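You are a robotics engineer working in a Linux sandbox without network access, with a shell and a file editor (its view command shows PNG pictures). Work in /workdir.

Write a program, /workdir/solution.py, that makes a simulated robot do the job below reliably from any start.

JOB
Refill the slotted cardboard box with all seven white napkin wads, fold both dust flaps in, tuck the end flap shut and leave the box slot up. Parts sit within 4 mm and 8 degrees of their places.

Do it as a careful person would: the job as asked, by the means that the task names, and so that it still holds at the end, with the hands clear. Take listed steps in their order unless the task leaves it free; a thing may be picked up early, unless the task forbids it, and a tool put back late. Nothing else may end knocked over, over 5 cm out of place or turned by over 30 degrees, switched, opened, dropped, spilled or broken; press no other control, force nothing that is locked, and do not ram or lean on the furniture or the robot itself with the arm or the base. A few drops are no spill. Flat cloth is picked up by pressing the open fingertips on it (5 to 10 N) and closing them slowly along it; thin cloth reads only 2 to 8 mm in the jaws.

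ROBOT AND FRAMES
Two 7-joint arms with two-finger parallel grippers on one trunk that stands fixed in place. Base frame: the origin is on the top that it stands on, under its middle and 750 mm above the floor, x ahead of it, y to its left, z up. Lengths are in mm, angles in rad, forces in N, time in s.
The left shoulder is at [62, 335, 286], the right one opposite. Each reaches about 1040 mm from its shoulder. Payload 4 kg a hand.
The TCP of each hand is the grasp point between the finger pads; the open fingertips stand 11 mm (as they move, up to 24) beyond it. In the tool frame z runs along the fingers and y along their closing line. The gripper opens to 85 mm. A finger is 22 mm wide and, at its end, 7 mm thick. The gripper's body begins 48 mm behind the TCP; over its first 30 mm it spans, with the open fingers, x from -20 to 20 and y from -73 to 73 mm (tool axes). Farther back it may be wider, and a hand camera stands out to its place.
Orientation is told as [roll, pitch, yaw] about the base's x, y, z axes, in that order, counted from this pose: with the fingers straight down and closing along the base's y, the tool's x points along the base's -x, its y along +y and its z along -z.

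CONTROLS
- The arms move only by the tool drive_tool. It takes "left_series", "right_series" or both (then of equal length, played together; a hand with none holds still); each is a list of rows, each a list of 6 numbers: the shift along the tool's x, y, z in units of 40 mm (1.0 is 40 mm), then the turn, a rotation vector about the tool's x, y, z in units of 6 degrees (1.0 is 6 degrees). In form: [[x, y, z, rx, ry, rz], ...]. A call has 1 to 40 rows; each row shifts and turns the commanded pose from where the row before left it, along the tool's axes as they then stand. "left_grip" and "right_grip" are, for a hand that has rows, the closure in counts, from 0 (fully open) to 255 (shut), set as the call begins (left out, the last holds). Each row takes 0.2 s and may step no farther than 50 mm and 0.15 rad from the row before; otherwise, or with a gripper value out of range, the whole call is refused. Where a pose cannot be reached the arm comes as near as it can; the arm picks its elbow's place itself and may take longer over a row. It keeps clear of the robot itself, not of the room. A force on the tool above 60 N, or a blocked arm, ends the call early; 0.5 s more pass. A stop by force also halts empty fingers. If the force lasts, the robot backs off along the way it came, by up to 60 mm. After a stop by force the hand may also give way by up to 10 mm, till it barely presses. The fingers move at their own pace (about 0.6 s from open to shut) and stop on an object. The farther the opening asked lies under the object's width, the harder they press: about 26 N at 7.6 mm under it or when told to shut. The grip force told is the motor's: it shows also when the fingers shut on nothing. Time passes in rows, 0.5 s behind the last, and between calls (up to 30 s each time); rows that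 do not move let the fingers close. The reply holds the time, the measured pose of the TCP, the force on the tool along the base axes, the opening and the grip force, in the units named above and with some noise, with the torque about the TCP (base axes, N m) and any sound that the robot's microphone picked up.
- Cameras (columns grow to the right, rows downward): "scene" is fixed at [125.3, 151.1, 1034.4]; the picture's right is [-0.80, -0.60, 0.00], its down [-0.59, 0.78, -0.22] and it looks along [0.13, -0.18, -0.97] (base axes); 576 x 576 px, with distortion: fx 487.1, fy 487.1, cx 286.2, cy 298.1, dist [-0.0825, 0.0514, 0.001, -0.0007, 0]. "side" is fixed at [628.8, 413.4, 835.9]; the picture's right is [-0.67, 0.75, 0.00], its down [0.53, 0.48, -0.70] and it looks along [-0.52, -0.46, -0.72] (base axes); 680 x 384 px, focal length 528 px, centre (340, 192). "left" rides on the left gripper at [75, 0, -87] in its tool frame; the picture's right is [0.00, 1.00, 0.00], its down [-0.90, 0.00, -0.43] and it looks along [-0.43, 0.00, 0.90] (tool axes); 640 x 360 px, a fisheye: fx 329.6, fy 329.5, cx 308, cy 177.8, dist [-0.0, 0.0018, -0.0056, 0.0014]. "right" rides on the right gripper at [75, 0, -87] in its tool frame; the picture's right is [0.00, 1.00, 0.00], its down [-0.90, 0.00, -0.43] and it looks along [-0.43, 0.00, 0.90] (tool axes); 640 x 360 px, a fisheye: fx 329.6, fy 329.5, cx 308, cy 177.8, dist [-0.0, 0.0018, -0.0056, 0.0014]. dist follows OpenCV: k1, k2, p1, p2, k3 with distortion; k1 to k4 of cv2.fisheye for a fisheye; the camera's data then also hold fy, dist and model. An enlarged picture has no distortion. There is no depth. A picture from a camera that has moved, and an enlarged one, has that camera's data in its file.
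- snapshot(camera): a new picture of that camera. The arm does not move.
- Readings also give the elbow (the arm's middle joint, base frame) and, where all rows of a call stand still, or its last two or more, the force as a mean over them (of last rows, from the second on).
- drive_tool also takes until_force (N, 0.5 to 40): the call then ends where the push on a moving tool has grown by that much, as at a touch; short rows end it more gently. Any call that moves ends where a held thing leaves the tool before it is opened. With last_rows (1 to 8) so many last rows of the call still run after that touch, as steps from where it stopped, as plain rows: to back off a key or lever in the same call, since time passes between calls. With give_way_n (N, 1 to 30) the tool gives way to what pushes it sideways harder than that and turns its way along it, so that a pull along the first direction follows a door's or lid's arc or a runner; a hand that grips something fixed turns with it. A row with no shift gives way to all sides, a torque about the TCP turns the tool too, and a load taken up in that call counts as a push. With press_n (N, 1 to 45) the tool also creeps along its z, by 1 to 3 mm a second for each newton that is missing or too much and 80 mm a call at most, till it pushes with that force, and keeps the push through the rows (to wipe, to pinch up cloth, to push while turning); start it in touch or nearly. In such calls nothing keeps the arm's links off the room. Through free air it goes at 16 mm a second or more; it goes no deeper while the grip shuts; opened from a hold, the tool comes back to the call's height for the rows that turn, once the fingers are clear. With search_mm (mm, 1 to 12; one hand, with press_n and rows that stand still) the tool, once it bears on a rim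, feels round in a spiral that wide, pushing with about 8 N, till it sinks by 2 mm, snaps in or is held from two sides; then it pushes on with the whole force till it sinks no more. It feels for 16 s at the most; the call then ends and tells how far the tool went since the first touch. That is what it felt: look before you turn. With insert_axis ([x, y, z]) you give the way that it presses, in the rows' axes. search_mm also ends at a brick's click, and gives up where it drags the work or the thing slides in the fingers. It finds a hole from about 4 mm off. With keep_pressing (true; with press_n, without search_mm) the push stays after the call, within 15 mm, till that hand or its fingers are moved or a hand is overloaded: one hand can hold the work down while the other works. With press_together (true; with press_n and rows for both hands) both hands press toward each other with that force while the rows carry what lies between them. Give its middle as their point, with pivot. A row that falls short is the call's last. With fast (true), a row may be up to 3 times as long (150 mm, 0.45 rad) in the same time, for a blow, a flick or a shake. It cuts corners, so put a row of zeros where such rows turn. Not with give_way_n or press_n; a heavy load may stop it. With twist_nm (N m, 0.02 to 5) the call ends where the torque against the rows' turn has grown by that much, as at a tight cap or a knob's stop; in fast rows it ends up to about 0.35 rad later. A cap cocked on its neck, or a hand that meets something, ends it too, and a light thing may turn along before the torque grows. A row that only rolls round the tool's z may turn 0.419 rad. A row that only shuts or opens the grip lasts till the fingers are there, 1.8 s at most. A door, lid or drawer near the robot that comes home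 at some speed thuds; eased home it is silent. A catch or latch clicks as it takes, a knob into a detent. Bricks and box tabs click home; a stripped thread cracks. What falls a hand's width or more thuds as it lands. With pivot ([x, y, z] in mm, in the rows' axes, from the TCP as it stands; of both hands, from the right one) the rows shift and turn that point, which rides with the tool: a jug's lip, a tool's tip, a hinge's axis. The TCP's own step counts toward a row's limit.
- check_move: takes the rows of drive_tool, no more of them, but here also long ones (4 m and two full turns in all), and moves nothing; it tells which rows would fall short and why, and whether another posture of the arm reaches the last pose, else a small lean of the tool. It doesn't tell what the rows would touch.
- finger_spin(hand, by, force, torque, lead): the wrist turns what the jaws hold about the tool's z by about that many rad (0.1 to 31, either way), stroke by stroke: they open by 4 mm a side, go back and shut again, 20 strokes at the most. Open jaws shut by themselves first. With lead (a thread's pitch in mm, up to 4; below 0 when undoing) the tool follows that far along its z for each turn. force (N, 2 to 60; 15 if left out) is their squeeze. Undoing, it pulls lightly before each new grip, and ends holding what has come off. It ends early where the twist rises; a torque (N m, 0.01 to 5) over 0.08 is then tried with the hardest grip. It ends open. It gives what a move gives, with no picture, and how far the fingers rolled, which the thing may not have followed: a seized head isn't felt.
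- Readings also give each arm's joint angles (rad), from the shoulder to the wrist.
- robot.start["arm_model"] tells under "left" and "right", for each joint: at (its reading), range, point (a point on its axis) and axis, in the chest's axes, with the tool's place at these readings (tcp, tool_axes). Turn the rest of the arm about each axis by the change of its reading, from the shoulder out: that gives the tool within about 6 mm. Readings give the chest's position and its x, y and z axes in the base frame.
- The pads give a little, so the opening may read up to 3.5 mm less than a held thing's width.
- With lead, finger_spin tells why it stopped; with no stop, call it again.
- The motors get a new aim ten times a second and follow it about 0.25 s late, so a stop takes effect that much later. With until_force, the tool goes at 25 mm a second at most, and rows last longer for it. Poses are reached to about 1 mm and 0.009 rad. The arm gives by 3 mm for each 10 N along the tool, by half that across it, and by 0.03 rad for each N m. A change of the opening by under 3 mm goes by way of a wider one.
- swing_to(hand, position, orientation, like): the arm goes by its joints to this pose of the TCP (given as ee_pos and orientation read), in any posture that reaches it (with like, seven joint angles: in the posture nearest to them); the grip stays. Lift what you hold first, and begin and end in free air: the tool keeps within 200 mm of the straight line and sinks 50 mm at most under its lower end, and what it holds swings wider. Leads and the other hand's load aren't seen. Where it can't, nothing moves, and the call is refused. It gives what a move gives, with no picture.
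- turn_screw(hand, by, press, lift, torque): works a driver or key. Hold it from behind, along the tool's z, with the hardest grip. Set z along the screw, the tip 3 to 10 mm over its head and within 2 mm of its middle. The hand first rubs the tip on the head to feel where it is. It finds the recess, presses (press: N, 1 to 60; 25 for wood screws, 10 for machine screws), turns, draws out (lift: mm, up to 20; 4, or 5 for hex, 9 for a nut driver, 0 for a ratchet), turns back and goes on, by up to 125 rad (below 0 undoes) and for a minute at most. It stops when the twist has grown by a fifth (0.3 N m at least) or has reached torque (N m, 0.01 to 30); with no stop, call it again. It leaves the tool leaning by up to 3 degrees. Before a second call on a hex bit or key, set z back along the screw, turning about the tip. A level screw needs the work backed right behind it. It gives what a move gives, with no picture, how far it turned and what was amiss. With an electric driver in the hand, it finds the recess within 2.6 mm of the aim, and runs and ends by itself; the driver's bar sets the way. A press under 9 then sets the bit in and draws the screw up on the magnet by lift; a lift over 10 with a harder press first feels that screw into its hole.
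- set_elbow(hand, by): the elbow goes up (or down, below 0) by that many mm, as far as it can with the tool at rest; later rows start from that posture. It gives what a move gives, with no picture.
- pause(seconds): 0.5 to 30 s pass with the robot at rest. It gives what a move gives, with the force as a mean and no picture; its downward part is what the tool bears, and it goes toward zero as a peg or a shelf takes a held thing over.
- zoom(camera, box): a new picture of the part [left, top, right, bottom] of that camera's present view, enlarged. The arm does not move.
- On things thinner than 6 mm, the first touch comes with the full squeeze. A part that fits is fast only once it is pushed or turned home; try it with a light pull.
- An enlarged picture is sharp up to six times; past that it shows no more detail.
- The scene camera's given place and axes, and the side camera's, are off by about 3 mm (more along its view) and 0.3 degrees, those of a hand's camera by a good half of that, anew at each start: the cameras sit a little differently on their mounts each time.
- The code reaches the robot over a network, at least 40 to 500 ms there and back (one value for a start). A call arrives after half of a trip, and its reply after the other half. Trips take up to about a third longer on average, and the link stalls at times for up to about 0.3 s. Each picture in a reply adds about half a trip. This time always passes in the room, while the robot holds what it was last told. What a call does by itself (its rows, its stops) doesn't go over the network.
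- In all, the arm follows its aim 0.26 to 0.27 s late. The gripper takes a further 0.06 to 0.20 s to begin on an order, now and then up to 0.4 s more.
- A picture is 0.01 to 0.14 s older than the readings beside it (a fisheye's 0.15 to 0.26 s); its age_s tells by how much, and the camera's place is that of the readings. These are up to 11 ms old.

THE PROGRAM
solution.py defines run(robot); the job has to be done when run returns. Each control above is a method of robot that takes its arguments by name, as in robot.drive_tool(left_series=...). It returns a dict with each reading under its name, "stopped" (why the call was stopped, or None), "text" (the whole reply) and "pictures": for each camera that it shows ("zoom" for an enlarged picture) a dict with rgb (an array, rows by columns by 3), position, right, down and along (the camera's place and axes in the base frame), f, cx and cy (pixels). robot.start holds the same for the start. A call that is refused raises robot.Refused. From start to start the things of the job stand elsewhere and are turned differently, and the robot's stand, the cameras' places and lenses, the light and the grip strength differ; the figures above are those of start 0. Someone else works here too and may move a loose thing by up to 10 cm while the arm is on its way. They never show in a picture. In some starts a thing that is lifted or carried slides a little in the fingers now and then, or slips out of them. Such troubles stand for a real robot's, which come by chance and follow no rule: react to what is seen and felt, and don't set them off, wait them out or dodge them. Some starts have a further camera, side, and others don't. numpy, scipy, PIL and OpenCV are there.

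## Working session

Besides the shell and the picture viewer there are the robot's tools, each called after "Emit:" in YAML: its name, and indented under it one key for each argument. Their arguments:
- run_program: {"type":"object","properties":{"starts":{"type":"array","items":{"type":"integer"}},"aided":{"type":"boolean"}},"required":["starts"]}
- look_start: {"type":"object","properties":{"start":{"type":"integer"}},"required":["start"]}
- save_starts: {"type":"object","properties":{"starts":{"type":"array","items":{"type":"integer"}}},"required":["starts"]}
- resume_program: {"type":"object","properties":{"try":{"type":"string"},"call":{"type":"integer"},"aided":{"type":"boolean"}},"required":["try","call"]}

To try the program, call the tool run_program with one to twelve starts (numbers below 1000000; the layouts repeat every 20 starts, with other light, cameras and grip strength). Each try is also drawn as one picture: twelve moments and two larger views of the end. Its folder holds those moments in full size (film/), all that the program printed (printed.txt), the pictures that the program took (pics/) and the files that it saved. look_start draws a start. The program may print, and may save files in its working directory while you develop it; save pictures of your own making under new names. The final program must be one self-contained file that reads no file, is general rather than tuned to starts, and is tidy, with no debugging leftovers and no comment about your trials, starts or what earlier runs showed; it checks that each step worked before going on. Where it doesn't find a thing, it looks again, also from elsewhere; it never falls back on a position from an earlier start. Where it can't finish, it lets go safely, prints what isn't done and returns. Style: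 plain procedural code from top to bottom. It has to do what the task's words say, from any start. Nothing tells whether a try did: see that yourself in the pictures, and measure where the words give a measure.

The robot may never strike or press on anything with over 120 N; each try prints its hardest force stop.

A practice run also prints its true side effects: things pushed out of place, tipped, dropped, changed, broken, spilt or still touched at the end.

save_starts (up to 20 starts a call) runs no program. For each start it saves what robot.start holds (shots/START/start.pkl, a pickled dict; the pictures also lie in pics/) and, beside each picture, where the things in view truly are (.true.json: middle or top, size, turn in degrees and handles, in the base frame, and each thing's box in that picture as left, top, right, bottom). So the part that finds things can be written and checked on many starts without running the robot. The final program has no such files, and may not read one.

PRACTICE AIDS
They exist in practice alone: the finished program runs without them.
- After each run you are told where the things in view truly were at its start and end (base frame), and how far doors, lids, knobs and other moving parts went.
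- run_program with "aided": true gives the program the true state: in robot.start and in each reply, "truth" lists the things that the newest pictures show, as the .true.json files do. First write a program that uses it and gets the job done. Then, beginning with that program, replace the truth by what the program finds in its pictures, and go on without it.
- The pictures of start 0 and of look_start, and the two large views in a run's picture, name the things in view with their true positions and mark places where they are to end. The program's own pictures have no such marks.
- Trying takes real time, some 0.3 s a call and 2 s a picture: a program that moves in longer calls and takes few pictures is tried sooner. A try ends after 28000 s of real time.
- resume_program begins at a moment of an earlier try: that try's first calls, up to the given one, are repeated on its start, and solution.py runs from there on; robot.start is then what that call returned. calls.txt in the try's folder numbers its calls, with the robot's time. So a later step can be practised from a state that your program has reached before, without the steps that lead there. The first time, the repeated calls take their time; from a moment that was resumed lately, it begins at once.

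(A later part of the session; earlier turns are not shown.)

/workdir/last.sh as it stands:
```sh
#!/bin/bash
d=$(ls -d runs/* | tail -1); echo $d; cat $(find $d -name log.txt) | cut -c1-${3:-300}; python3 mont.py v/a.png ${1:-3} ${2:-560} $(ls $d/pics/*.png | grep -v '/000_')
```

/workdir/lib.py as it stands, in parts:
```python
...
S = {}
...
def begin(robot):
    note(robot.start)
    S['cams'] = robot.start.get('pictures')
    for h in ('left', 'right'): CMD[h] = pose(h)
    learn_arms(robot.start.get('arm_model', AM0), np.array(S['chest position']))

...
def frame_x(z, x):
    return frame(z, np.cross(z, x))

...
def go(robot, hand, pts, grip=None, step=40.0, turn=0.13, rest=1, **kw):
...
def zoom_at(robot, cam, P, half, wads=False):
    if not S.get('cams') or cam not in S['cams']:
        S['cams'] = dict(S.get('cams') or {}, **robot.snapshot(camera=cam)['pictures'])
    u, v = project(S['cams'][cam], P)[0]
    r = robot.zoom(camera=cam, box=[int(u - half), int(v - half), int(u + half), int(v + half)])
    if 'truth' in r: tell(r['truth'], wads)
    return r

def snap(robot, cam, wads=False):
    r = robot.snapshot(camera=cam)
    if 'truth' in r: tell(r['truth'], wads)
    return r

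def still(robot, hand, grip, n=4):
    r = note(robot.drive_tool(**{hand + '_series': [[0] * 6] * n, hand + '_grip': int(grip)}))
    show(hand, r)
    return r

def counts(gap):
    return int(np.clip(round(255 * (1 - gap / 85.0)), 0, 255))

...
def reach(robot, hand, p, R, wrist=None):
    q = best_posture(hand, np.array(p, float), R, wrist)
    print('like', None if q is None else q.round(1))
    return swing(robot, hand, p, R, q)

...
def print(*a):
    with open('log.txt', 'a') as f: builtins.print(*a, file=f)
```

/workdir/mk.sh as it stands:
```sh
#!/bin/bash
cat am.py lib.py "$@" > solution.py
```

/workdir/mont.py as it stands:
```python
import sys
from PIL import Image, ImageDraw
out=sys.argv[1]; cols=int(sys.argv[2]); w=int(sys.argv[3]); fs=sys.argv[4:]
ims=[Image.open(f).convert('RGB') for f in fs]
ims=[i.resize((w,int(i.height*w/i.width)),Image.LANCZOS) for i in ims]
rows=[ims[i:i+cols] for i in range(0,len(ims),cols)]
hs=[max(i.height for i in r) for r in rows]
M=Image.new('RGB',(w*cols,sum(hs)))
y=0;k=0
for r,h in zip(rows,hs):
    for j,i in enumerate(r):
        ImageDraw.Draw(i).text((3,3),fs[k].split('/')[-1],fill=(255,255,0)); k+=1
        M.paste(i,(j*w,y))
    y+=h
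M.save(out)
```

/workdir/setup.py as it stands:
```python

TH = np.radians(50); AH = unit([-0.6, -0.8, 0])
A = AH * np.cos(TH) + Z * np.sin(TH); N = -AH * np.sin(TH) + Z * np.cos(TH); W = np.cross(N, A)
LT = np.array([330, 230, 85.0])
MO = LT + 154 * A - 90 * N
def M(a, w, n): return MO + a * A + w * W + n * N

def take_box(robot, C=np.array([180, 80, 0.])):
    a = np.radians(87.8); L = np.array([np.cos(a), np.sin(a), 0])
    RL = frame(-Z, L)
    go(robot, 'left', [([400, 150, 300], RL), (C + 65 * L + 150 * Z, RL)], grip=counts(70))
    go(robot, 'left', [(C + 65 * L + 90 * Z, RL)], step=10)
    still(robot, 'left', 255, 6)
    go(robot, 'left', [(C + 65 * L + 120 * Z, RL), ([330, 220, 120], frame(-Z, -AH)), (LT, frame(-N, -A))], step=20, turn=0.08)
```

View /workdir/v/a.png

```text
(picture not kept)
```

```bash
cd /workdir; cat shots/1/pics/000_scene.true.json | head -120
```

```text
{"time_s": 0.0, "things": [{"name": "slotted cardboard box", "centre": [180.0, 80.0, 41.0], "size": [178.0, 128.0, 82.0], "yaw": 88.0, "tilt": 0, "foot_top_z": [0.0, 82.0], "box": [271, 356, 343, 443]}, {"name": "white napkin wad", "centre": [402.0, -305.0, 61.0], "size": [148.0, 106.0, 8.0], "yaw": 77.0, "tilt": 90, "foot_top_z": [8.0, 114.0], "box": [167, 243, 184, 308]}, {"name": "white napkin wad", "centre": [361.0, -296.0, 61.0], "size": [148.0, 106.0, 8.0], "yaw": 77.0, "tilt": 90, "foot_top_z": [8.0, 114.0], "box": [184, 243, 199, 307]}, {"name": "white napkin wad", "centre": [320.0, -286.0, 61.0], "size": [148.0, 106.0, 8.0], "yaw": 77.0, "tilt": 90, "foot_top_z": [8.0, 114.0], "box": [201, 241, 215, 306]}, {"name": "white napkin wad", "centre": [279.0, -277.0, 61.0], "size": [148.0, 106.0, 8.0], "yaw": 77.0, "tilt": 90, "foot_top_z": [8.0, 114.0], "box": [218, 239, 231, 304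]}, {"name": "white napkin wad", "centre": [238.0, -267.0, 61.0], "size": [148.0, 106.0, 8.0], "yaw": 77.0, "tilt": 90, "foot_top_z": [8.0, 114.0], "box": [236, 238, 247, 303]}, {"name": "white napkin wad", "centre": [197.0, -257.0, 61.0], "size": [148.0, 106.0, 8.0], "yaw": 77.0, "tilt": 90, "foot_top_z": [8.0, 114.0], "box": [253, 236, 263, 302]}, {"name": "white napkin wad", "centre": [156.0, -248.0, 61.0], "size": [148.0, 106.0, 8.0], "yaw": 77.0, "tilt": 90, "foot_top_z": [8.0, 114.0], "box": [270, 236, 279, 300]}, {"name": "front dust flap", "centre": [243.0, -28.0, 39.0], "handles": [[249.0, -43.0, 41.0]], "moves": "turns", "axis": [0.0, 0.0, 1.0], "pivot": [238.0, -10.0, 41.0], "now": 111.0, "shut_open": [0.0, 120.0], "box": [263, 356, 273, 370]}, {"name": "wooden peg rack", "centre": [279.0, -277.0, 28.0], "size": [162.0, 290.0, 56.0], "yaw": 77.0, "tilt": 0, "foot_top_z": [0.0, 56.0], "box": [175, 242, 284, 311]}, {"name": "tuck tab", "centre": [174.0, -79.0, 46.0], "moves": "turns", "axis": [1.0, -0.04, 0.0], "pivot": [174.0, -76.0, 39.0], "now": 45.0, "shut_open": [0.0, 80.0], "box": [266, 329, 311, 343]}]}
```

```bash
cd /workdir; cat > e7.py <<'EOF'

def ahead(gap): return 11 + 57.5*(np.sqrt(1-((gap/2-6)/57.5)**2)-np.sqrt(1-(36.5/57.5)**2))
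def run(robot):
    global MO
    begin(robot)
    MO=MO+2.1*N+0.4*A
    f=np.radians(22); G=12
    RR=frame_x(-A*np.cos(f)-N*np.sin(f),W)
    up=N*np.cos(f)-A*np.sin(f)
    def f2(an,back=0):   # inner tip edge of the upper finger
        return (M(an[0],0,an[1])-up*G/2-(ahead(G)+back)*RR[:,2],RR)
    def on(al,be,slack=0,deep=0):
        al=np.radians(al); t=G*np.cos(np.pi/2-f-al)-1-slack; r=77.5+t*np.tan(np.radians(be))-deep
        return np.array([0,2])+r*np.array([np.sin(al),np.cos(al)])+t*np.array([-np.cos(al),np.sin(al)])
    def FF():
        F=np.array(S['right_ft_force']); print('      F a,w,n',np.round([F@A,F@W,F@N],1))
    still(robot,'right',counts(G),2)
    reach(robot,'right',*f2(on(44,0,3),40))
    for p in [f2(on(44,0,3),8),f2(on(44,0,3),0),f2(on(40,-10)),f2(on(32,-20))]:
        go(robot,'right',[p],step=2)
    for p in [f2(on(24,-20)),f2(on(24,-20,0,2)),f2(on(24,-20,0,4)),f2(on(17,-20,0,4)),f2(on(13,-20,0,4)),f2(on(10,-20,0,4)),f2(on(8,-20,0,4)),f2(on(6,-20,0,4))]:
        go(robot,'right',[p],step=2,rest=3); FF()
        snap(robot,'right')
    a,n=on(6,-20)
    for d in (0,4,7.5):
        go(robot,'right',[f2((a,n+d))],step=1.5,rest=3); FF()
        snap(robot,'right')
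    for d in (3,6,9,12):
        go(robot,'right',[f2((a-d,n+7.5))],step=1,rest=3); FF()
        snap(robot,'right')
    go(robot,'right',[f2((a,n+7.5),40)],step=5)
    snap(robot,'right')
    zoom_at(robot,'side',M(10,0,40),40)
EOF
./mk.sh setup.py e7.py
```

```text
(no output)
```

Emit:
resume_program:
  try: "007_start1"
  call: 49
  aided: true

```text
start 1: the program ran to its end; ended at 152 s after 40 calls; force stops 0; side effects: napkin box is still touched; picture: runs/009_start1/film.png
truly, at the start (base frame, mm): slotted cardboard box middle [180.0, 80.0, 41.0], turned 88.0 degrees; white napkin wad middle [402.0, -305.0, 61.0], turned 77.0 degrees; white napkin wad middle [361.0, -296.0, 61.0], turned 77.0 degrees; white napkin wad middle [320.0, -286.0, 61.0], turned 77.0 degrees; white napkin wad middle [279.0, -277.0, 61.0], turned 77.0 degrees; white napkin wad middle [238.0, -267.0, 61.0], turned 77.0 degrees; white napkin wad middle [197.0, -257.0, 61.0], turned 77.0 degrees; white napkin wad middle [156.0, -248.0, 61.0], turned 77.0 degrees; front dust flap middle [243.0, -28.0, 39.0], turned to 111.0 degrees (shut 0.0, open 120.0); wooden peg rack middle [279.0, -277.0, 28.0], turned 77.0 degrees; tuck tab middle [174.0, -79.0, 46.0], turned to 45.0 degrees (shut 0.0, open 80.0)
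truly, at the end (base frame, mm): slotted cardboard box middle [284.0, 167.0, 105.0], turned 53.0 degrees; white napkin wad middle [402.0, -305.0, 61.0], turned 77.0 degrees; white napkin wad middle [361.0, -296.0, 61.0], turned 77.0 degrees; white napkin wad middle [320.0, -286.0, 61.0], turned 77.0 degrees; white napkin wad middle [279.0, -277.0, 61.0], turned 77.0 degrees; white napkin wad middle [238.0, -267.0, 61.0], turned 77.0 degrees; white napkin wad middle [197.0, -257.0, 61.0], turned 77.0 degrees; white napkin wad middle [156.0, -248.0, 61.0], turned 77.0 degrees; tuck tab middle [270.0, 149.0, 192.0], turned to 3.1 degrees (shut 0.0, open 80.0); box end flap middle [250.0, 121.0, 174.0], turned to -0.0 degrees (shut 0.0, open 90.0); front dust flap middle [285.0, 95.0, 171.0], turned to 1.5 degrees (shut 0.0, open 120.0); artificial rose bunch middle [-156.0, 195.0, 129.0], turned 90.0 degrees
truly, parts that move: front dust flap turns from 0 (shut) to 120 (open) degrees: 111 at the start, 1.5 to 111 on the way, 1.5 at the end; tuck tab turns from 0 (shut) to 80 (open) degrees: 45 at the start, -13.8 to 45 on the way, 3.1 at the end; box end flap turns from 0 (shut) to 90 (open) degrees: 44.1 at the start, -0 to 44.1 on the way, -0 at the end; rear dust flap turns from 0 (shut) to 120 (open) degrees: 16.3 at the start, 1.5 to 16.3 on the way, 1.5 at the end
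```

```bash
cd /workdir; ./last.sh 4 480 220
```

```text
runs/009_start1
r t=91.3 [246.9 115.9 325.6]  F [-0.1, -0.8, 0.5] gap 12.5 0.0   
like [ 0.3  0.6 -1.6  1.8 -2.3 -1.2  0.5]
r t=102.3 [225.1  89.6 283.7] err [0.4 0.  0.2] 0.005 F [0.9, 0.6, -0.2] gap 12.5 0.1   
r t=106.5 [230.2  96.7 252.6] err [-0.4 -0.8 -0.5] 0.005 F [0.0, 0.4, 0.5] gap 12.5 0.1   
r t=108.5 [231.2  99.8 245.6] err [-0.9  0.3  0.2] 0.005 F [-1.0, 0.9, 1.2] gap 12.5 0.5   
r t=110.5 [236.9 105.9 241.6] err [ 0.2  0.4 -0.5] 0.005 F [0.0, 1.1, 1.0] gap 12.9 0.1   
r t=112.5 [242.4 113.  237. ] err [ 0.6  0.6 -0.1] 0.005 F [0.4, 1.5, 2.7] gap 12.9 0.8   
r t=114.9 [246.9 118.7 232.2] err [ 0.  -0.4 -0.7] 0.005 F [-0.3, 1.8, 2.3] gap 12.9 0.7   
      F a,w,n [ 1.  -1.3  2.4]
   TRUTH ([284.0, 167.0, 103.0], 54.0, 50) {'box e': 21.5, 'front': 7.6, 'rear ': 7.6, 'tuck ': 3.1}
r t=117.0 [246.3 117.8 230.7] err [-0.  -0.6 -0.4] 0.005 F [0.0, 2.2, 2.9] gap 12.9 1.6   
      F a,w,n [ 1.1 -1.3  3.2]
   TRUTH ([284.0, 167.0, 103.0], 54.0, 49) {'box e': 21.5, 'front': 7.6, 'rear ': 7.6, 'tuck ': -6.7}
r t=119.2 [245.3 118.  228.9] err [-0.5  0.3 -0.4] 0.005 F [0.5, 1.8, 2.9] gap 13.3 1.3   
      F a,w,n [ 1.1 -0.7  3.2]
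   TRUTH ([284.0, 167.0, 102.0], 53.0, 49) {'box e': 20.8, 'front': 7.4, 'rear ': 7.4, 'tuck ': -13.8}
r t=121.8 [249.8 123.2 226.1] err [0.2 0.4 0.9] 0.005 F [0.9, 1.5, 3.1] gap 12.7 1.4   
      F a,w,n [ 1.3 -0.2  3.3]
   TRUTH ([284.0, 167.0, 103.0], 53.0, 49) {'box e': 15.4, 'front': 5.8, 'rear ': 5.8, 'tuck ': -6.8}
r t=124.2 [251.4 125.6 223.6] err [-0.3  0.   1.1] 0.005 F [0.9, 2.4, 3.3] gap 12.7 1.8   
      F a,w,n [ 0.9 -0.7  4. ]
   TRUTH ([284.0, 167.0, 103.0], 53.0, 49) {'box e': 12.4, 'front': 5.0, 'rear ': 5.0, 'tuck ': -6.1}
r t=126.3 [252.7 127.1 221.1] err [-0.4 -0.4  0.6] 0.004 F [1.3, 2.6, 2.6] gap 13.4 1.9   
      F a,w,n [ 0.2 -0.5  3.9]
   TRUTH ([284.0, 166.0, 102.0], 53.0, 49) {'box e': 10.1, 'front': 4.4, 'rear ': 4.4, 'tuck ': -7.2}
r t=128.5 [253.8 129.3 220.1] err [-0.3  0.5  1.1] 0.004 F [1.2, 1.3, 3.0] gap 13.4 1.6   
      F a,w,n [1.2 0.2 3.3]
   TRUTH ([284.0, 167.0, 103.0], 53.0, 49) {'box e': 8.3, 'front': 3.9, 'rear ': 3.9, 'tuck ': -2.6}
r t=130.7 [254.6 130.4 218.4] err [-0.4  0.4  0.9] 0.004 F [1.0, 1.5, 3.0] gap 13.4 1.9   
      F a,w,n [ 1.1 -0.1  3.3]
   TRUTH ([284.0, 167.0, 103.0], 53.0, 49) {'box e': 6.5, 'front': 3.4, 'rear ': 3.4, 'tuck ': -4.0}
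r t=133.1 [255.7 131.1 220.5] err [-1.  -1.1  0.1] 0.005 F [0.7, 1.2, 1.7] gap 12.7 1.3   
      F a,w,n [ 0.4 -0.2  2.1]
   TRUTH ([284.0, 167.0, 104.0], 53.0, 50) {'box e': 7.1, 'front': 3.5, 'rear ': 3.5, 'tuck ': -1.8}
r t=135.4 [258.5 134.6 222.9] err [-0.  -0.1 -0.1] 0.005 F [-1.1, 0.2, -0.1] gap 12.5 0.0   
      F a,w,n [ 0.2 -1.  -0.4]
   TRUTH ([284.0, 167.0, 105.0], 53.0, 50) {'box e': 5.7, 'front': 3.2, 'rear ': 3.2, 'tuck ': -1.2}
r t=137.8 [259.6 136.9 224.9] err [-0.5  0.1 -0.3] 0.005 F [-0.6, -0.4, -0.6] gap 12.5 0.1   
      F a,w,n [-0.  -0.2 -0.9]
   TRUTH ([284.0, 167.0, 105.0], 53.0, 50) {'box e': 5.2, 'front': 3.0, 'rear ': 3.0, 'tuck ': -0.9}
r t=140.3 [260.7 137.7 223.7] err [-0.6 -0.7  0.8] 0.005 F [-0.2, -0.6, -0.1] gap 12.5 0.2   
      F a,w,n [ 0.3  0.2 -0.5]
   TRUTH ([284.0, 167.0, 105.0], 53.0, 50) {'box e': 4.0, 'front': 2.7, 'rear ': 2.7, 'tuck ': -0.2}
r t=142.7 [261.2 139.2 220.4] err [-1.2 -0.7 -0.2] 0.005 F [0.1, 0.6, 0.4] gap 12.5 0.1   
      F a,w,n [-0.  -0.3  0.7]
   TRUTH ([284.0, 167.0, 105.0], 53.0, 50) {'box e': 0.9, 'front': 1.9, 'rear ': 1.9, 'tuck ': 2.2}
r t=145.3 [262.1 140.7 218.9] err [-1.5 -0.8  0.6] 0.005 F [-0.9, -1.0, 2.2] gap 12.9 0.3   
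      F a,w,n [ 2.5 -0.1  0.4]
   TRUTH ([284.0, 168.0, 104.0], 53.0, 50) {'box e': -0.0, 'front': 1.5, 'rear ': 1.5, 'tuck ': 3.1}
r t=147.7 [262.9 141.6 217.3] err [-1.9 -1.4  1.3] 0.007 F [-2.2, -2.5, 5.8] gap 12.9 0.9   
      F a,w,n [ 6.6 -0.3  1.2]
   TRUTH ([285.0, 168.0, 103.0], 53.0, 50) {'box e': -0.0, 'front': 1.5, 'rear ': 1.5, 'tuck ': 3.1}
r t=151.2 [253.1 126.7 263.1] err [ 0.4 -0.3 -0.2] 0.003 F [0.7, 0.0, 0.6] gap 12.2 0.0   
   TRUTH ([284.0, 167.0, 105.0], 53.0, 50) {'box e': -0.0, 'front': 1.5, 'rear ': 1.5, 'tuck ': 3.1}
   TRUTH ([284.0, 167.0, 105.0], 53.0, 50) {'box e': -0.0, 'front': 1.5, 'rear ': 1.5, 'tuck ': 3.1}
```

```bash
cd /workdir; sed -i 's/LT = np.array(\[330, 230, 85.0\])/LT = np.array([330, 290, 85.0])/' setup.py; sed -i 's/(\[330, 220, 120\]/([330, 280, 120]/' setup.py; cat > e8.py <<'EOF'

PHI=np.radians(35)
def local(t):
    c=np.array(t['centre'])-MO
    return np.round([c@A,c@W,c@N]).tolist(), t['yaw'], t['tilt']
def run(robot):
    global MO
    begin(robot); S['showq']=1
    wads=sorted([t for t in robot.start['truth'] if 'wad' in t['name']],key=lambda t:-t['centre'][0])
    print(len(wads))
    take_box(robot)
    MO=MO+2.1*N+0.4*A
    for k,t in enumerate(wads[:3]):
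        a=np.radians(t['yaw']); e=np.array([np.cos(a),np.sin(a),0])
        p=np.array(t['centre'])+57*e+35*Z
        R=frame_x(-e*np.sin(PHI)-Z*np.cos(PHI),-e)
        reach(robot,'right',p+70*Z+20*e,R,-1)
        still(robot,'right',counts(30),1)
        snap(robot,'right')
        go(robot,'right',[(p-40*R[:,2],R),(p,R)],step=10)
        snap(robot,'right')
        still(robot,'right',255,4)
        go(robot,'right',[(p+70*Z,R)],step=10)
        go(robot,'right',[(p+130*Z,R)],step=20)
        snap(robot,'right',True)
        s=np.radians(10); E=A*np.cos(s)+N*np.sin(s)
        Q=frame_x(-E*np.sin(PHI)-W*np.cos(PHI),W)
        at=lambda d:(M(0,35,70)+d*E,Q)
        reach(robot,'right',*at(220),1)
        go(robot,'right',[at(150)],step=15)
        snap(robot,'right')
        go(robot,'right',[at(70)],step=6)
        r=snap(robot,'right'); print([local(t) for t in r['truth'] if 'wad' in t['name']])
        still(robot,'right',counts(20),4)
        r=snap(robot,'right'); print([local(t) for t in r['truth'] if 'wad' in t['name']])
        go(robot,'right',[at(150)],step=15)
        r=snap(robot,'left'); print([local(t) for t in r['truth'] if 'wad' in t['name']])
EOF
./mk.sh setup.py e8.py
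```

```text
(no output)
```

Emit:
run_program:
  starts: [1]
  aided: true

```text
start 1: the program ran to its end; ended at 115 s after 58 calls; force stops 0; side effects: napkin box is still touched; picture: runs/010_start1/film.png
truly, at the start (base frame, mm): slotted cardboard box middle [180.0, 80.0, 41.0], turned 88.0 degrees; white napkin wad middle [402.0, -305.0, 61.0], turned 77.0 degrees; white napkin wad middle [361.0, -296.0, 61.0], turned 77.0 degrees; white napkin wad middle [320.0, -286.0, 61.0], turned 77.0 degrees; white napkin wad middle [279.0, -277.0, 61.0], turned 77.0 degrees; white napkin wad middle [238.0, -267.0, 61.0], turned 77.0 degrees; white napkin wad middle [197.0, -257.0, 61.0], turned 77.0 degrees; white napkin wad middle [156.0, -248.0, 61.0], turned 77.0 degrees; front dust flap middle [243.0, -28.0, 39.0], turned to 111.0 degrees (shut 0.0, open 120.0); wooden peg rack middle [279.0, -277.0, 28.0], turned 77.0 degrees; tuck tab middle [174.0, -79.0, 46.0], turned to 45.0 degrees (shut 0.0, open 80.0)
truly, at the end (base frame, mm): slotted cardboard box middle [337.0, 292.0, 129.0], turned -128.0 degrees; white napkin wad middle [218.0, 63.0, 4.0], turned 153.0 degrees; white napkin wad middle [270.0, 180.0, 32.0], turned 56.0 degrees; white napkin wad middle [149.0, 72.0, 13.0], turned -135.0 degrees; white napkin wad middle [278.0, -278.0, 61.0], turned 77.0 degrees; white napkin wad middle [238.0, -267.0, 61.0], turned 77.0 degrees; white napkin wad middle [197.0, -258.0, 61.0], turned 77.0 degrees; white napkin wad middle [156.0, -249.0, 61.0], turned 77.0 degrees; rear dust flap middle [290.0, 352.0, 229.0], turned to 134.8 degrees (shut 0.0, open 120.0); box end flap middle [347.0, 304.0, 244.0], turned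 to 39.9 degrees (shut 0.0, open 90.0); front dust flap middle [408.0, 263.0, 229.0], turned to 134.8 degrees (shut 0.0, open 120.0); tuck tab middle [371.0, 336.0, 258.0], turned to 44.7 degrees (shut 0.0, open 80.0); artificial rose bunch middle [-156.0, 195.0, 129.0], turned 90.0 degrees
truly, parts that move: front dust flap turns from 0 (shut) to 120 (open) degrees: 111 at the start, 110.2 to 150 on the way, 134.8 at the end; tuck tab turns from 0 (shut) to 80 (open) degrees: 45 at the start, 43.3 to 72.1 on the way, 44.7 at the end; rear dust flap turns from 0 (shut) to 120 (open) degrees: 111.1 at the start, 110.2 to 150 on the way, 134.8 at the end; box end flap turns from 0 (shut) to 90 (open) degrees: 61.4 at the start, 1 to 62.3 on the way, 39.9 at the end
```

```bash
cd /workdir; ./last.sh 4 480 260
```

```text
runs/010_start1
7
l t=3.3 [184.4 145.9 148.4] err [ 1.9  0.9 -1.6] 0.002 F [-0.2, 0.2, 0.2] gap 70.4 0.0 q [0.6, 0.1, -0.4, 2.4, 0.1, 0.7, 2.1]  
l t=5.5 [181.7 145.1  89. ] err [-0.8  0.1 -1. ] 0.001 F [-0.4, 0.6, 0.4] gap 70.4 0.1 q [0.7, 0.3, -0.3, 2.5, 0.3, 0.4, 1.9]  
l t=7.8 [181.9 145.   89.2]  F [-0.5, 0.4, 0.8] gap 47.9 27.0 q [0.7, 0.3, -0.3, 2.5, 0.3, 0.4, 1.9]  
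l t=13.5 [331.3 290.   84.8] err [ 1.3  0.  -0.2] 0.002 F [-0.5, 0.7, -0.2] gap 47.9 26.5 q [-1.1, 1.6, -1.5, 1.9, 0.7, 1.4, 3.1]  
like [ 0.1  0.8 -0.8  1.7 -2.4 -1.6  0.2]
r t=24.2 [ 418.8 -229.9  165.3] err [-0.5  0.1 -0.7] 0.003 F [-0.8, -0.4, 0.4] gap 85.1 0.0 q [0.1, 0.8, -0.8, 1.6, -2.4, -1.6, 0.2]  
r t=25.5 [ 419.2 -230.   166.3]  F [0.3, 0.3, 0.3] gap 30.5 0.1 q [0.1, 0.8, -0.8, 1.6, -2.4, -1.6, 0.2]  
   TRUTH ([284.0, 227.0, 104.0], 53.0, 50) {'box e': 62.2, 'front': 110.3, 'rear ': 110.3, 'tuck ': 45.0}
r t=28.5 [ 415.2 -248.2  100.5] err [0.4 1.3 4.5] 0.007 F [1.7, 3.2, 8.2] gap 30.5 0.2 q [0.1, 0.9, -0.7, 1.7, -2.3, -1.4, 0.1]  
   TRUTH ([284.0, 227.0, 104.0], 53.0, 50) {'box e': 62.2, 'front': 110.3, 'rear ': 110.3, 'tuck ': 45.0}
r t=30.9 [ 414.3 -251.2   97.2]  F [0.4, 0.5, 0.6] gap 8.2 26.6 q [0.1, 0.9, -0.7, 1.8, -2.3, -1.4, 0.1]  
r t=33.3 [ 414.1 -249.7  166.3] err [-0.7 -0.2  0.3] 0.005 F [0.9, -0.3, -0.1] gap 8.2 26.5 q [0.1, 0.7, -0.7, 1.7, -2.4, -1.5, 0.2]  
r t=34.9 [ 414.4 -250.5  227.2] err [-0.4 -1.   1.2] 0.001 F [0.4, 0.6, 0.1] gap 8.2 26.9 q [0.1, 0.7, -0.8, 1.6, -2.4, -1.7, 0.3]  
   TRUTH ([284.0, 227.0, 104.0], 53.0, 50) {'box e': 62.3, 'front': 110.2, 'rear ': 110.2, 'tuck ': 44.9}
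       [([402.0, -306.0, 191.0], 77.0, 90), ([360.0, -296.0, 61.0], 77.0, 90), ([320.0, -286.0, 61.0], 77.0, 90), ([279.0, -276.0, 61.0], 77.0, 90), ([238.0, -267.0, 61.0], 77.0, 90), ([197.0, -258.0, 61.0], 77.0, 90), ([156.0, -248.0, 61.0], 77.0, 90)]
like [-0.4  0.6 -1.5  1.9 -0.5  0.8 -1. ]
swing refused it found no way there; nothing moved
r t=42.1 [245.6 117.  322.5] err [ 0.4 -1.6  0.8] 0.004 F [-0.8, -0.7, 0.8] gap 8.2 26.8 q [-0.2, 1.2, -1.8, 1.8, -2.6, -0.7, 1.3]  
   TRUTH ([288.0, 236.0, 119.0], 52.0, 61) {'box e': 18.1, 'front': 150.0, 'rear ': 150.0, 'tuck ': 44.9}
r t=46.2 [262.8 145.9 264.6] err [-6.4 -4.7 12.2] 0.032 F [-9.1, -14.5, 23.7] gap 8.2 27.0 q [-0.1, 1.3, -1.7, 1.8, -2.5, -0.7, 1.4]  
   TRUTH ([297.0, 248.0, 97.0], 51.0, 57) {'box e': 1.0, 'front': 150.0, 'rear ': 150.0, 'tuck ': 72.1}
[([53.0, -2.0, 79.0], -129.0, 60), ([117.0, 376.0, -273.0], 77.0, 90), ([127.0, 338.0, -285.0], 77.0, 90), ([138.0, 299.0, -298.0], 77.0, 90), ([149.0, 261.0, -311.0], 77.0, 90), ([160.0, 222.0, -324.0], 77.0, 90), ([171.0, 184.0, -337.0], 77.0, 90)]
r t=48.4 [267.8 149.9 252.6]  F [0.2, 0.6, -1.0] gap 20.4 0.7 q [-0.1, 1.3, -1.6, 1.8, -2.5, -0.7, 1.4]  
   TRUTH ([288.0, 236.0, 120.0], 52.0, 61) {'box e': 35.6, 'front': 139.2, 'rear ': 139.2, 'tuck ': 43.3}
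[([106.0, -6.0, 62.0], -133.0, 40), ([117.0, 376.0, -273.0], 77.0, 90), ([127.0, 338.0, -285.0], 77.0, 90), ([138.0, 299.0, -298.0], 77.0, 90), ([149.0, 261.0, -311.0], 77.0, 90), ([160.0, 222.0, -324.0], 77.0, 90), ([171.0, 184.0, -337.0], 77.0, 90)]
r t=50.9 [246.  118.7 323.7] err [0.8 0.1 2. ] 0.004 F [-0.8, -0.7, -0.3] gap 20.4 0.0 q [-0.2, 1.2, -1.8, 1.8, -2.6, -0.7, 1.3]  heard: thud
   TRUTH ([288.0, 236.0, 120.0], 52.0, 61) {'box e': 37.9, 'front': 137.2, 'rear ': 137.2, 'tuck ': 43.4}
[([-84.0, 46.0, -122.0], 150.0, 0), ([117.0, 376.0, -273.0], 77.0, 90), ([127.0, 338.0, -285.0], 77.0, 90), ([138.0, 299.0, -298.0], 77.0, 90), ([149.0, 261.0, -311.0], 77.0, 90), ([160.0, 222.0, -324.0], 77.0, 90), ([171.0, 184.0, -337.0], 77.0, 90)]
like [ 0.1  0.7 -0.8  1.8 -2.4 -1.6  0.1]
r t=55.8 [ 377.9 -221.5  165.8] err [-0.4 -0.5 -0.2] 0.005 F [0.5, 0.1, -0.2] gap 20.4 0.0 q [0.2, 0.7, -0.8, 1.7, -2.4, -1.6, 0.1]  
r t=57.0 [ 377.9 -221.3  165.7]  F [0.1, -0.2, 0.4] gap 30.6 0.1 q [0.2, 0.7, -0.8, 1.7, -2.4, -1.6, 0.1]  
   TRUTH ([288.0, 236.0, 120.0], 52.0, 61) {'box e': 41.1, 'front': 133.5, 'rear ': 133.5, 'tuck ': 43.6}
r t=60.0 [ 375.5 -237.4   99. ] err [1.7 3.1 3. ] 0.016 F [0.9, 4.5, 11.1] gap 30.9 0.7 q [0.2, 0.8, -0.7, 1.8, -2.4, -1.4, 0.0]  
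   TRUTH ([288.0, 236.0, 120.0], 52.0, 61) {'box e': 42.1, 'front': 132.4, 'rear ': 132.4, 'tuck ': 43.7}
r t=62.5 [ 374.  -240.6   94.8]  F [-1.7, 0.2, -0.4] gap 8.4 27.1 q [0.2, 0.8, -0.7, 1.8, -2.3, -1.4, 0.0]  
r t=64.9 [ 374.  -239.4  166. ] err [0.2 1.1 0. ] 0.004 F [-0.2, 0.2, 0.9] gap 8.4 27.1 q [0.1, 0.7, -0.8, 1.8, -2.4, -1.5, 0.1]  
r t=66.5 [ 373.3 -240.5  226.2] err [-0.5 -0.   0.2] 0.006 F [0.8, 0.0, -1.3] gap 8.4 26.9 q [0.1, 0.6, -0.8, 1.7, -2.5, -1.7, 0.2]  
   TRUTH ([288.0, 235.0, 120.0], 52.0, 61) {'box e': 43.4, 'front': 130.9, 'rear ': 130.9, 'tuck ': 43.8}
       [([243.0, 97.0, 4.0], 150.0, 0), ([360.0, -296.0, 192.0], 77.0, 90), ([320.0, -287.0, 61.0], 77.0, 90), ([279.0, -277.0, 61.0], 77.0, 90), ([238.0, -267.0, 61.0], 77.0, 90), ([197.0, -258.0, 61.0], 77.0, 90), ([156.0, -248.0, 61.0], 77.0, 90)]
like [-0.4  0.6 -1.5  1.9 -0.5  0.8 -1. ]
swing refused it found no way there; nothing moved
r t=74.1 [245.7 118.9 322.2] err [0.5 0.3 0.5] 0.007 F [-0.9, -5.0, 4.9] gap 8.6 26.5 q [-0.2, 1.2, -1.8, 1.8, -2.6, -0.7, 1.3]  
   TRUTH ([296.0, 247.0, 134.0], 64.0, 74) {'box e': 37.0, 'front': 136.7, 'rear ': 136.7, 'tuck ': 44.0}
r t=78.5 [264.8 148.8 263.3] err [-4.4 -1.8 10.9] 0.034 F [-0.6, 0.0, 1.8] gap 8.4 26.1 q [-0.1, 1.3, -1.7, 1.8, -2.5, -0.7, 1.4] stopped in row 15 (left hand): the arm was blocked; the commanded pose is now the measured one stops so far: 1 | stopped in row 15
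   TRUTH ([329.0, 284.0, 122.0], -123.0, 91) {'box e': 30.5, 'front': 146.4, 'rear ': 146.4, 'tuck ': 44.7}
[([-84.0, 46.0, -122.0], 150.0, 0), ([48.0, 1.0, 80.0], -131.0, 59), ([128.0, 338.0, -286.0], 77.0, 90), ([138.0, 299.0, -298.0], 77.0, 90), ([149.0, 261.0, -311.0], 77.0, 90), ([160.0, 222.0, -324.0], 77.0, 90), ([171.0, 184.0, -337.0], 77.0, 90)]
r t=80.6 [264.4 147.9 263.5]  F [-0.1, -1.0, -0.5] gap 20.3 0.0 q [-0.1, 1.3, -1.7, 1.8, -2.5, -0.7, 1.4]  heard: thud | stops so far: 1
   TRUTH ([337.0, 291.0, 129.0], -130.0, 102) {'box e': 33.8, 'front': 141.9, 'rear ': 141.9, 'tuck ': 44.7}
[([-84.0, 46.0, -122.0], 150.0, 0), ([-106.0, 12.0, 6.0], 89.0, 114), ([128.0, 338.0, -286.0], 77.0, 90), ([138.0, 299.0, -298.0], 77.0, 90), ([149.0, 261.0, -311.0], 77.0, 90), ([160.0, 222.0, -324.0], 77.0, 90), ([171.0, 184.0, -337.0], 77.0, 90)]
r t=83.0 [245.2 118.2 321.8] err [-0.  -0.4  0.1] 0.005 F [-0.1, -0.4, 0.4] gap 20.3 0.1 q [-0.2, 1.2, -1.8, 1.8, -2.6, -0.7, 1.3]  stops so far: 1
   TRUTH ([337.0, 291.0, 129.0], -130.0, 102) {'box e': 35.4, 'front': 140.0, 'rear ': 140.0, 'tuck ': 44.7}
[([-84.0, 46.0, -122.0], 150.0, 0), ([-106.0, 12.0, 6.0], 89.0, 114), ([128.0, 338.0, -286.0], 77.0, 90), ([138.0, 299.0, -298.0], 77.0, 90), ([149.0, 261.0, -311.0], 77.0, 90), ([160.0, 222.0, -324.0], 77.0, 90), ([171.0, 184.0, -337.0], 77.0, 90)]
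like [ 0.2  0.7 -0.9  1.8 -2.5 -1.5 -0. ]
r t=88.1 [ 337.5 -211.   166. ] err [ 0.2 -0.   0. ] 0.003 F [0.5, -0.2, 0.5] gap 20.3 0.1 q [0.2, 0.7, -0.8, 1.8, -2.5, -1.5, 0.0]  stops so far: 1
r t=89.3 [ 337.4 -210.9  165.9]  F [-0.6, 0.1, 0.5] gap 30.6 0.0 q [0.2, 0.7, -0.8, 1.8, -2.5, -1.5, 0.0]  stops so far: 1
   TRUTH ([337.0, 291.0, 129.0], -130.0, 102) {'box e': 37.7, 'front': 137.3, 'rear ': 137.3, 'tuck ': 44.7}
r t=92.3 [ 333.6 -227.1   98.7] err [0.8 3.4 2.7] 0.009 F [0.3, 4.1, 10.1] gap 30.7 0.9 q [0.2, 0.8, -0.7, 1.9, -2.4, -1.3, -0.1]  stops so far: 1
   TRUTH ([337.0, 291.0, 129.0], -129.0, 102) {'box e': 38.2, 'front': 136.6, 'rear ': 136.6, 'tuck ': 44.7}
r t=94.8 [ 332.5 -229.6   95.2]  F [-0.3, -1.0, 0.9] gap 8.5 27.4 q [0.2, 0.8, -0.7, 1.9, -2.4, -1.3, -0.1]  stops so far: 1
r t=97.2 [ 331.9 -231.2  166.5] err [-0.9 -0.7  0.5] 0.002 F [-1.3, -0.6, -0.5] gap 8.5 26.7 q [0.2, 0.7, -0.8, 1.9, -2.5, -1.5, 0.0]  stops so far: 1
r t=98.8 [ 331.5 -231.2  226.5] err [-1.3 -0.7  0.5] 0.002 F [-0.4, -0.8, -0.4] gap 8.5 26.7 q [0.1, 0.6, -0.9, 1.8, -2.6, -1.6, 0.1]  stops so far: 1
   TRUTH ([337.0, 291.0, 129.0], -129.0, 102) {'box e': 39.0, 'front': 135.8, 'rear ': 135.8, 'tuck ': 44.7}
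       [([243.0, 97.0, 4.0], 150.0, 0), ([282.0, 209.0, 69.0], 88.0, 114), ([319.0, -287.0, 192.0], 77.0, 90), ([278.0, -278.0, 61.0], 77.0, 90), ([238.0, -267.0, 61.0], 77.0, 90), ([197.0, -258.0, 61.0], 77.0, 90), ([156.0, -249.0, 61.0], 77.0, 90)]
like [-0.4  0.6 -1.5  1.9 -0.5  0.8 -1. ]
swing refused it found no way there; nothing moved
r t=105.4 [244.4 119.2 320.7] err [-0.8  0.6 -1. ] 0.001 F [0.3, -0.4, -0.8] gap 8.5 26.9 q [-0.2, 1.2, -1.8, 1.8, -2.6, -0.7, 1.3]  stops so far: 1
   TRUTH ([337.0, 292.0, 129.0], -128.0, 102) {'box e': 39.4, 'front': 135.3, 'rear ': 135.3, 'tuck ': 44.7}
r t=109.6 [269.9 150.2 252.7] err [ 0.7 -0.4  0.3] 0.003 F [0.3, 1.2, -0.6] gap 8.5 27.5 q [-0.1, 1.3, -1.6, 1.8, -2.5, -0.7, 1.4]  stops so far: 1
   TRUTH ([337.0, 292.0, 129.0], -128.0, 102) {'box e': 39.6, 'front': 135.1, 'rear ': 135.1, 'tuck ': 44.7}
[([-84.0, 46.0, -122.0], 150.0, 0), ([-106.0, 11.0, 4.0], 87.0, 116), ([13.0, 2.0, 72.0], -127.0, 60), ([139.0, 299.0, -300.0], 77.0, 90), ([149.0, 261.0, -311.0], 77.0, 90), ([160.0, 222.0, -324.0], 77.0, 90), ([171.0, 184.0, -338.0], 77.0, 90)]
r t=111.8 [269.9 150.  252.7]  F [1.1, 0.6, -0.4] gap 20.2 0.0 q [-0.1, 1.3, -1.6, 1.8, -2.5, -0.7, 1.4]  stops so far: 1
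   TRUTH ([337.0, 292.0, 129.0], -128.0, 102) {'box e': 39.7, 'front': 134.9, 'rear ': 134.9, 'tuck ': 44.7}
[([-57.0, 47.0, -155.0], 153.0, 0), ([-115.0, 18.0, -41.0], 56.0, 160), ([-28.0, -14.0, -175.0], -135.0, 0), ([139.0, 299.0, -300.0], 77.0, 90), ([149.0, 261.0, -311.0], 77.0, 90), ([160.0, 222.0, -324.0], 77.0, 90), ([171.0, 184.0, -338.0], 77.0, 90)]
r t=114.3 [246.5 119.3 319.9] err [ 1.3  0.7 -1.8] 0.001 F [-0.8, -0.2, 0.1] gap 20.2 0.0 q [-0.2, 1.2, -1.8, 1.8, -2.6, -0.7, 1.3]  stops so far: 1
   TRUTH ([337.0, 292.0, 129.0], -128.0, 102) {'box e': 39.9, 'front': 134.8, 'rear ': 134.8, 'tuck ': 44.7}
[([-57.0, 47.0, -155.0], 153.0, 0), ([-115.0, 18.0, -41.0], 56.0, 161), ([-28.0, -14.0, -175.0], -135.0, 0), ([139.0, 299.0, -300.0], 77.0, 90), ([149.0, 261.0, -311.0], 77.0, 90), ([160.0, 222.0, -324.0], 77.0, 90), ([171.0, 184.0, -338.0], 77.0, 90)]
```

```bash
cd /workdir; cat > e8.py <<'EOF'

PHI=np.radians(35); GE,GU=58,42
def local(t):
    c=np.array(t['centre'])-MO
    return np.round([c@A,c@W,c@N]).tolist(), t['yaw'], t['tilt']
def near(r): print('     ',[local(t) for t in r['truth'] if 'wad' in t['name'] and t['centre'][1]>0])
def run(robot):
    global MO
    begin(robot); S['showq']=1
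    wads=sorted([t for t in robot.start['truth'] if 'wad' in t['name']],key=lambda t:-t['centre'][0])
    take_box(robot)
    MO=MO+2.1*N+0.4*A
    for k,t in enumerate(wads):
        a=np.radians(t['yaw']); e=np.array([np.cos(a),np.sin(a),0])
        p=np.array(t['centre'])+GE*e+GU*Z
        R=frame_x(-e*np.sin(PHI)-Z*np.cos(PHI),-e)
        if not reach(robot,'right',p+70*Z+20*e,R,-1): return
        still(robot,'right',counts(24),1)
        if k<2: snap(robot,'right')
        go(robot,'right',[(p-40*R[:,2],R),(p,R)],step=10)
        still(robot,'right',255,4)
        go(robot,'right',[(p+60*Z,R),(p+130*Z,R)],step=15)
        if k<2: snap(robot,'right')
        s=np.radians(10); E=A*np.cos(s)+N*np.sin(s)
        Q=frame_x(-E*np.sin(PHI)-W*np.cos(PHI),W)
        at=lambda d:(M(0,GU,70)+d*E,Q)
        if not go(robot,'right',[([290,-120,380],Q),at(250),at(170)]): return
        if k<2: snap(robot,'right')
        go(robot,'right',[at(70)],step=8)
        near(snap(robot,'right'))
        still(robot,'right',counts(20),4)
        near(snap(robot,'right'))
        go(robot,'right',[at(150),at(230),([290,-120,380],Q)])
        if k in (0,3,6): snap(robot,'left')
EOF
./mk.sh setup.py e8.py
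```

```text
(no output)
```

Emit:
run_program:
  starts: [1]
  aided: true

```text
start 1: the program ran to its end; ended at 231 s after 90 calls; force stops 0; side effects: napkin box is still touched; picture: runs/011_start1/film.png
truly, at the start (base frame, mm): slotted cardboard box middle [180.0, 80.0, 41.0], turned 88.0 degrees; white napkin wad middle [402.0, -305.0, 61.0], turned 77.0 degrees; white napkin wad middle [361.0, -296.0, 61.0], turned 77.0 degrees; white napkin wad middle [320.0, -286.0, 61.0], turned 77.0 degrees; white napkin wad middle [279.0, -277.0, 61.0], turned 77.0 degrees; white napkin wad middle [238.0, -267.0, 61.0], turned 77.0 degrees; white napkin wad middle [197.0, -257.0, 61.0], turned 77.0 degrees; white napkin wad middle [156.0, -248.0, 61.0], turned 77.0 degrees; front dust flap middle [243.0, -28.0, 39.0], turned to 111.0 degrees (shut 0.0, open 120.0); wooden peg rack middle [279.0, -277.0, 28.0], turned 77.0 degrees; tuck tab middle [174.0, -79.0, 46.0], turned to 45.0 degrees (shut 0.0, open 80.0)
truly, at the end (base frame, mm): slotted cardboard box middle [284.0, 227.0, 104.0], turned 53.0 degrees; white napkin wad middle [277.0, 209.0, 71.0], turned -127.0 degrees; white napkin wad middle [270.0, 222.0, 77.0], turned -127.0 degrees; white napkin wad middle [274.0, 227.0, 82.0], turned -127.0 degrees; white napkin wad middle [290.0, 223.0, 87.0], turned -127.0 degrees; white napkin wad middle [288.0, 233.0, 93.0], turned -127.0 degrees; white napkin wad middle [295.0, 236.0, 98.0], turned -127.0 degrees; white napkin wad middle [300.0, 240.0, 104.0], turned -127.0 degrees; rear dust flap middle [190.0, 211.0, 184.0], turned to 107.1 degrees (shut 0.0, open 120.0); front dust flap middle [295.0, 132.0, 184.0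], turned to 107.1 degrees (shut 0.0, open 120.0); box end flap middle [225.0, 148.0, 185.0], turned to 65.1 degrees (shut 0.0, open 90.0); tuck tab middle [222.0, 144.0, 228.0], turned to 44.9 degrees (shut 0.0, open 80.0); wooden peg rack middle [278.0, -276.0, 28.0], turned 77.0 degrees
truly, parts that move: front dust flap turns from 0 (shut) to 120 (open) degrees: 111 at the start, 107.1 to 111 on the way, 107.1 at the end; tuck tab turns from 0 (shut) to 80 (open) degrees: 45 at the start, 44.9 to 45 on the way, 44.9 at the end; rear dust flap turns from 0 (shut) to 120 (open) degrees: 111.1 at the start, 107.1 to 111.1 on the way, 107.1 at the end; box end flap turns from 0 (shut) to 90 (open) degrees: 61.4 at the start, 61.4 to 65.1 on the way, 65.1 at the end
```

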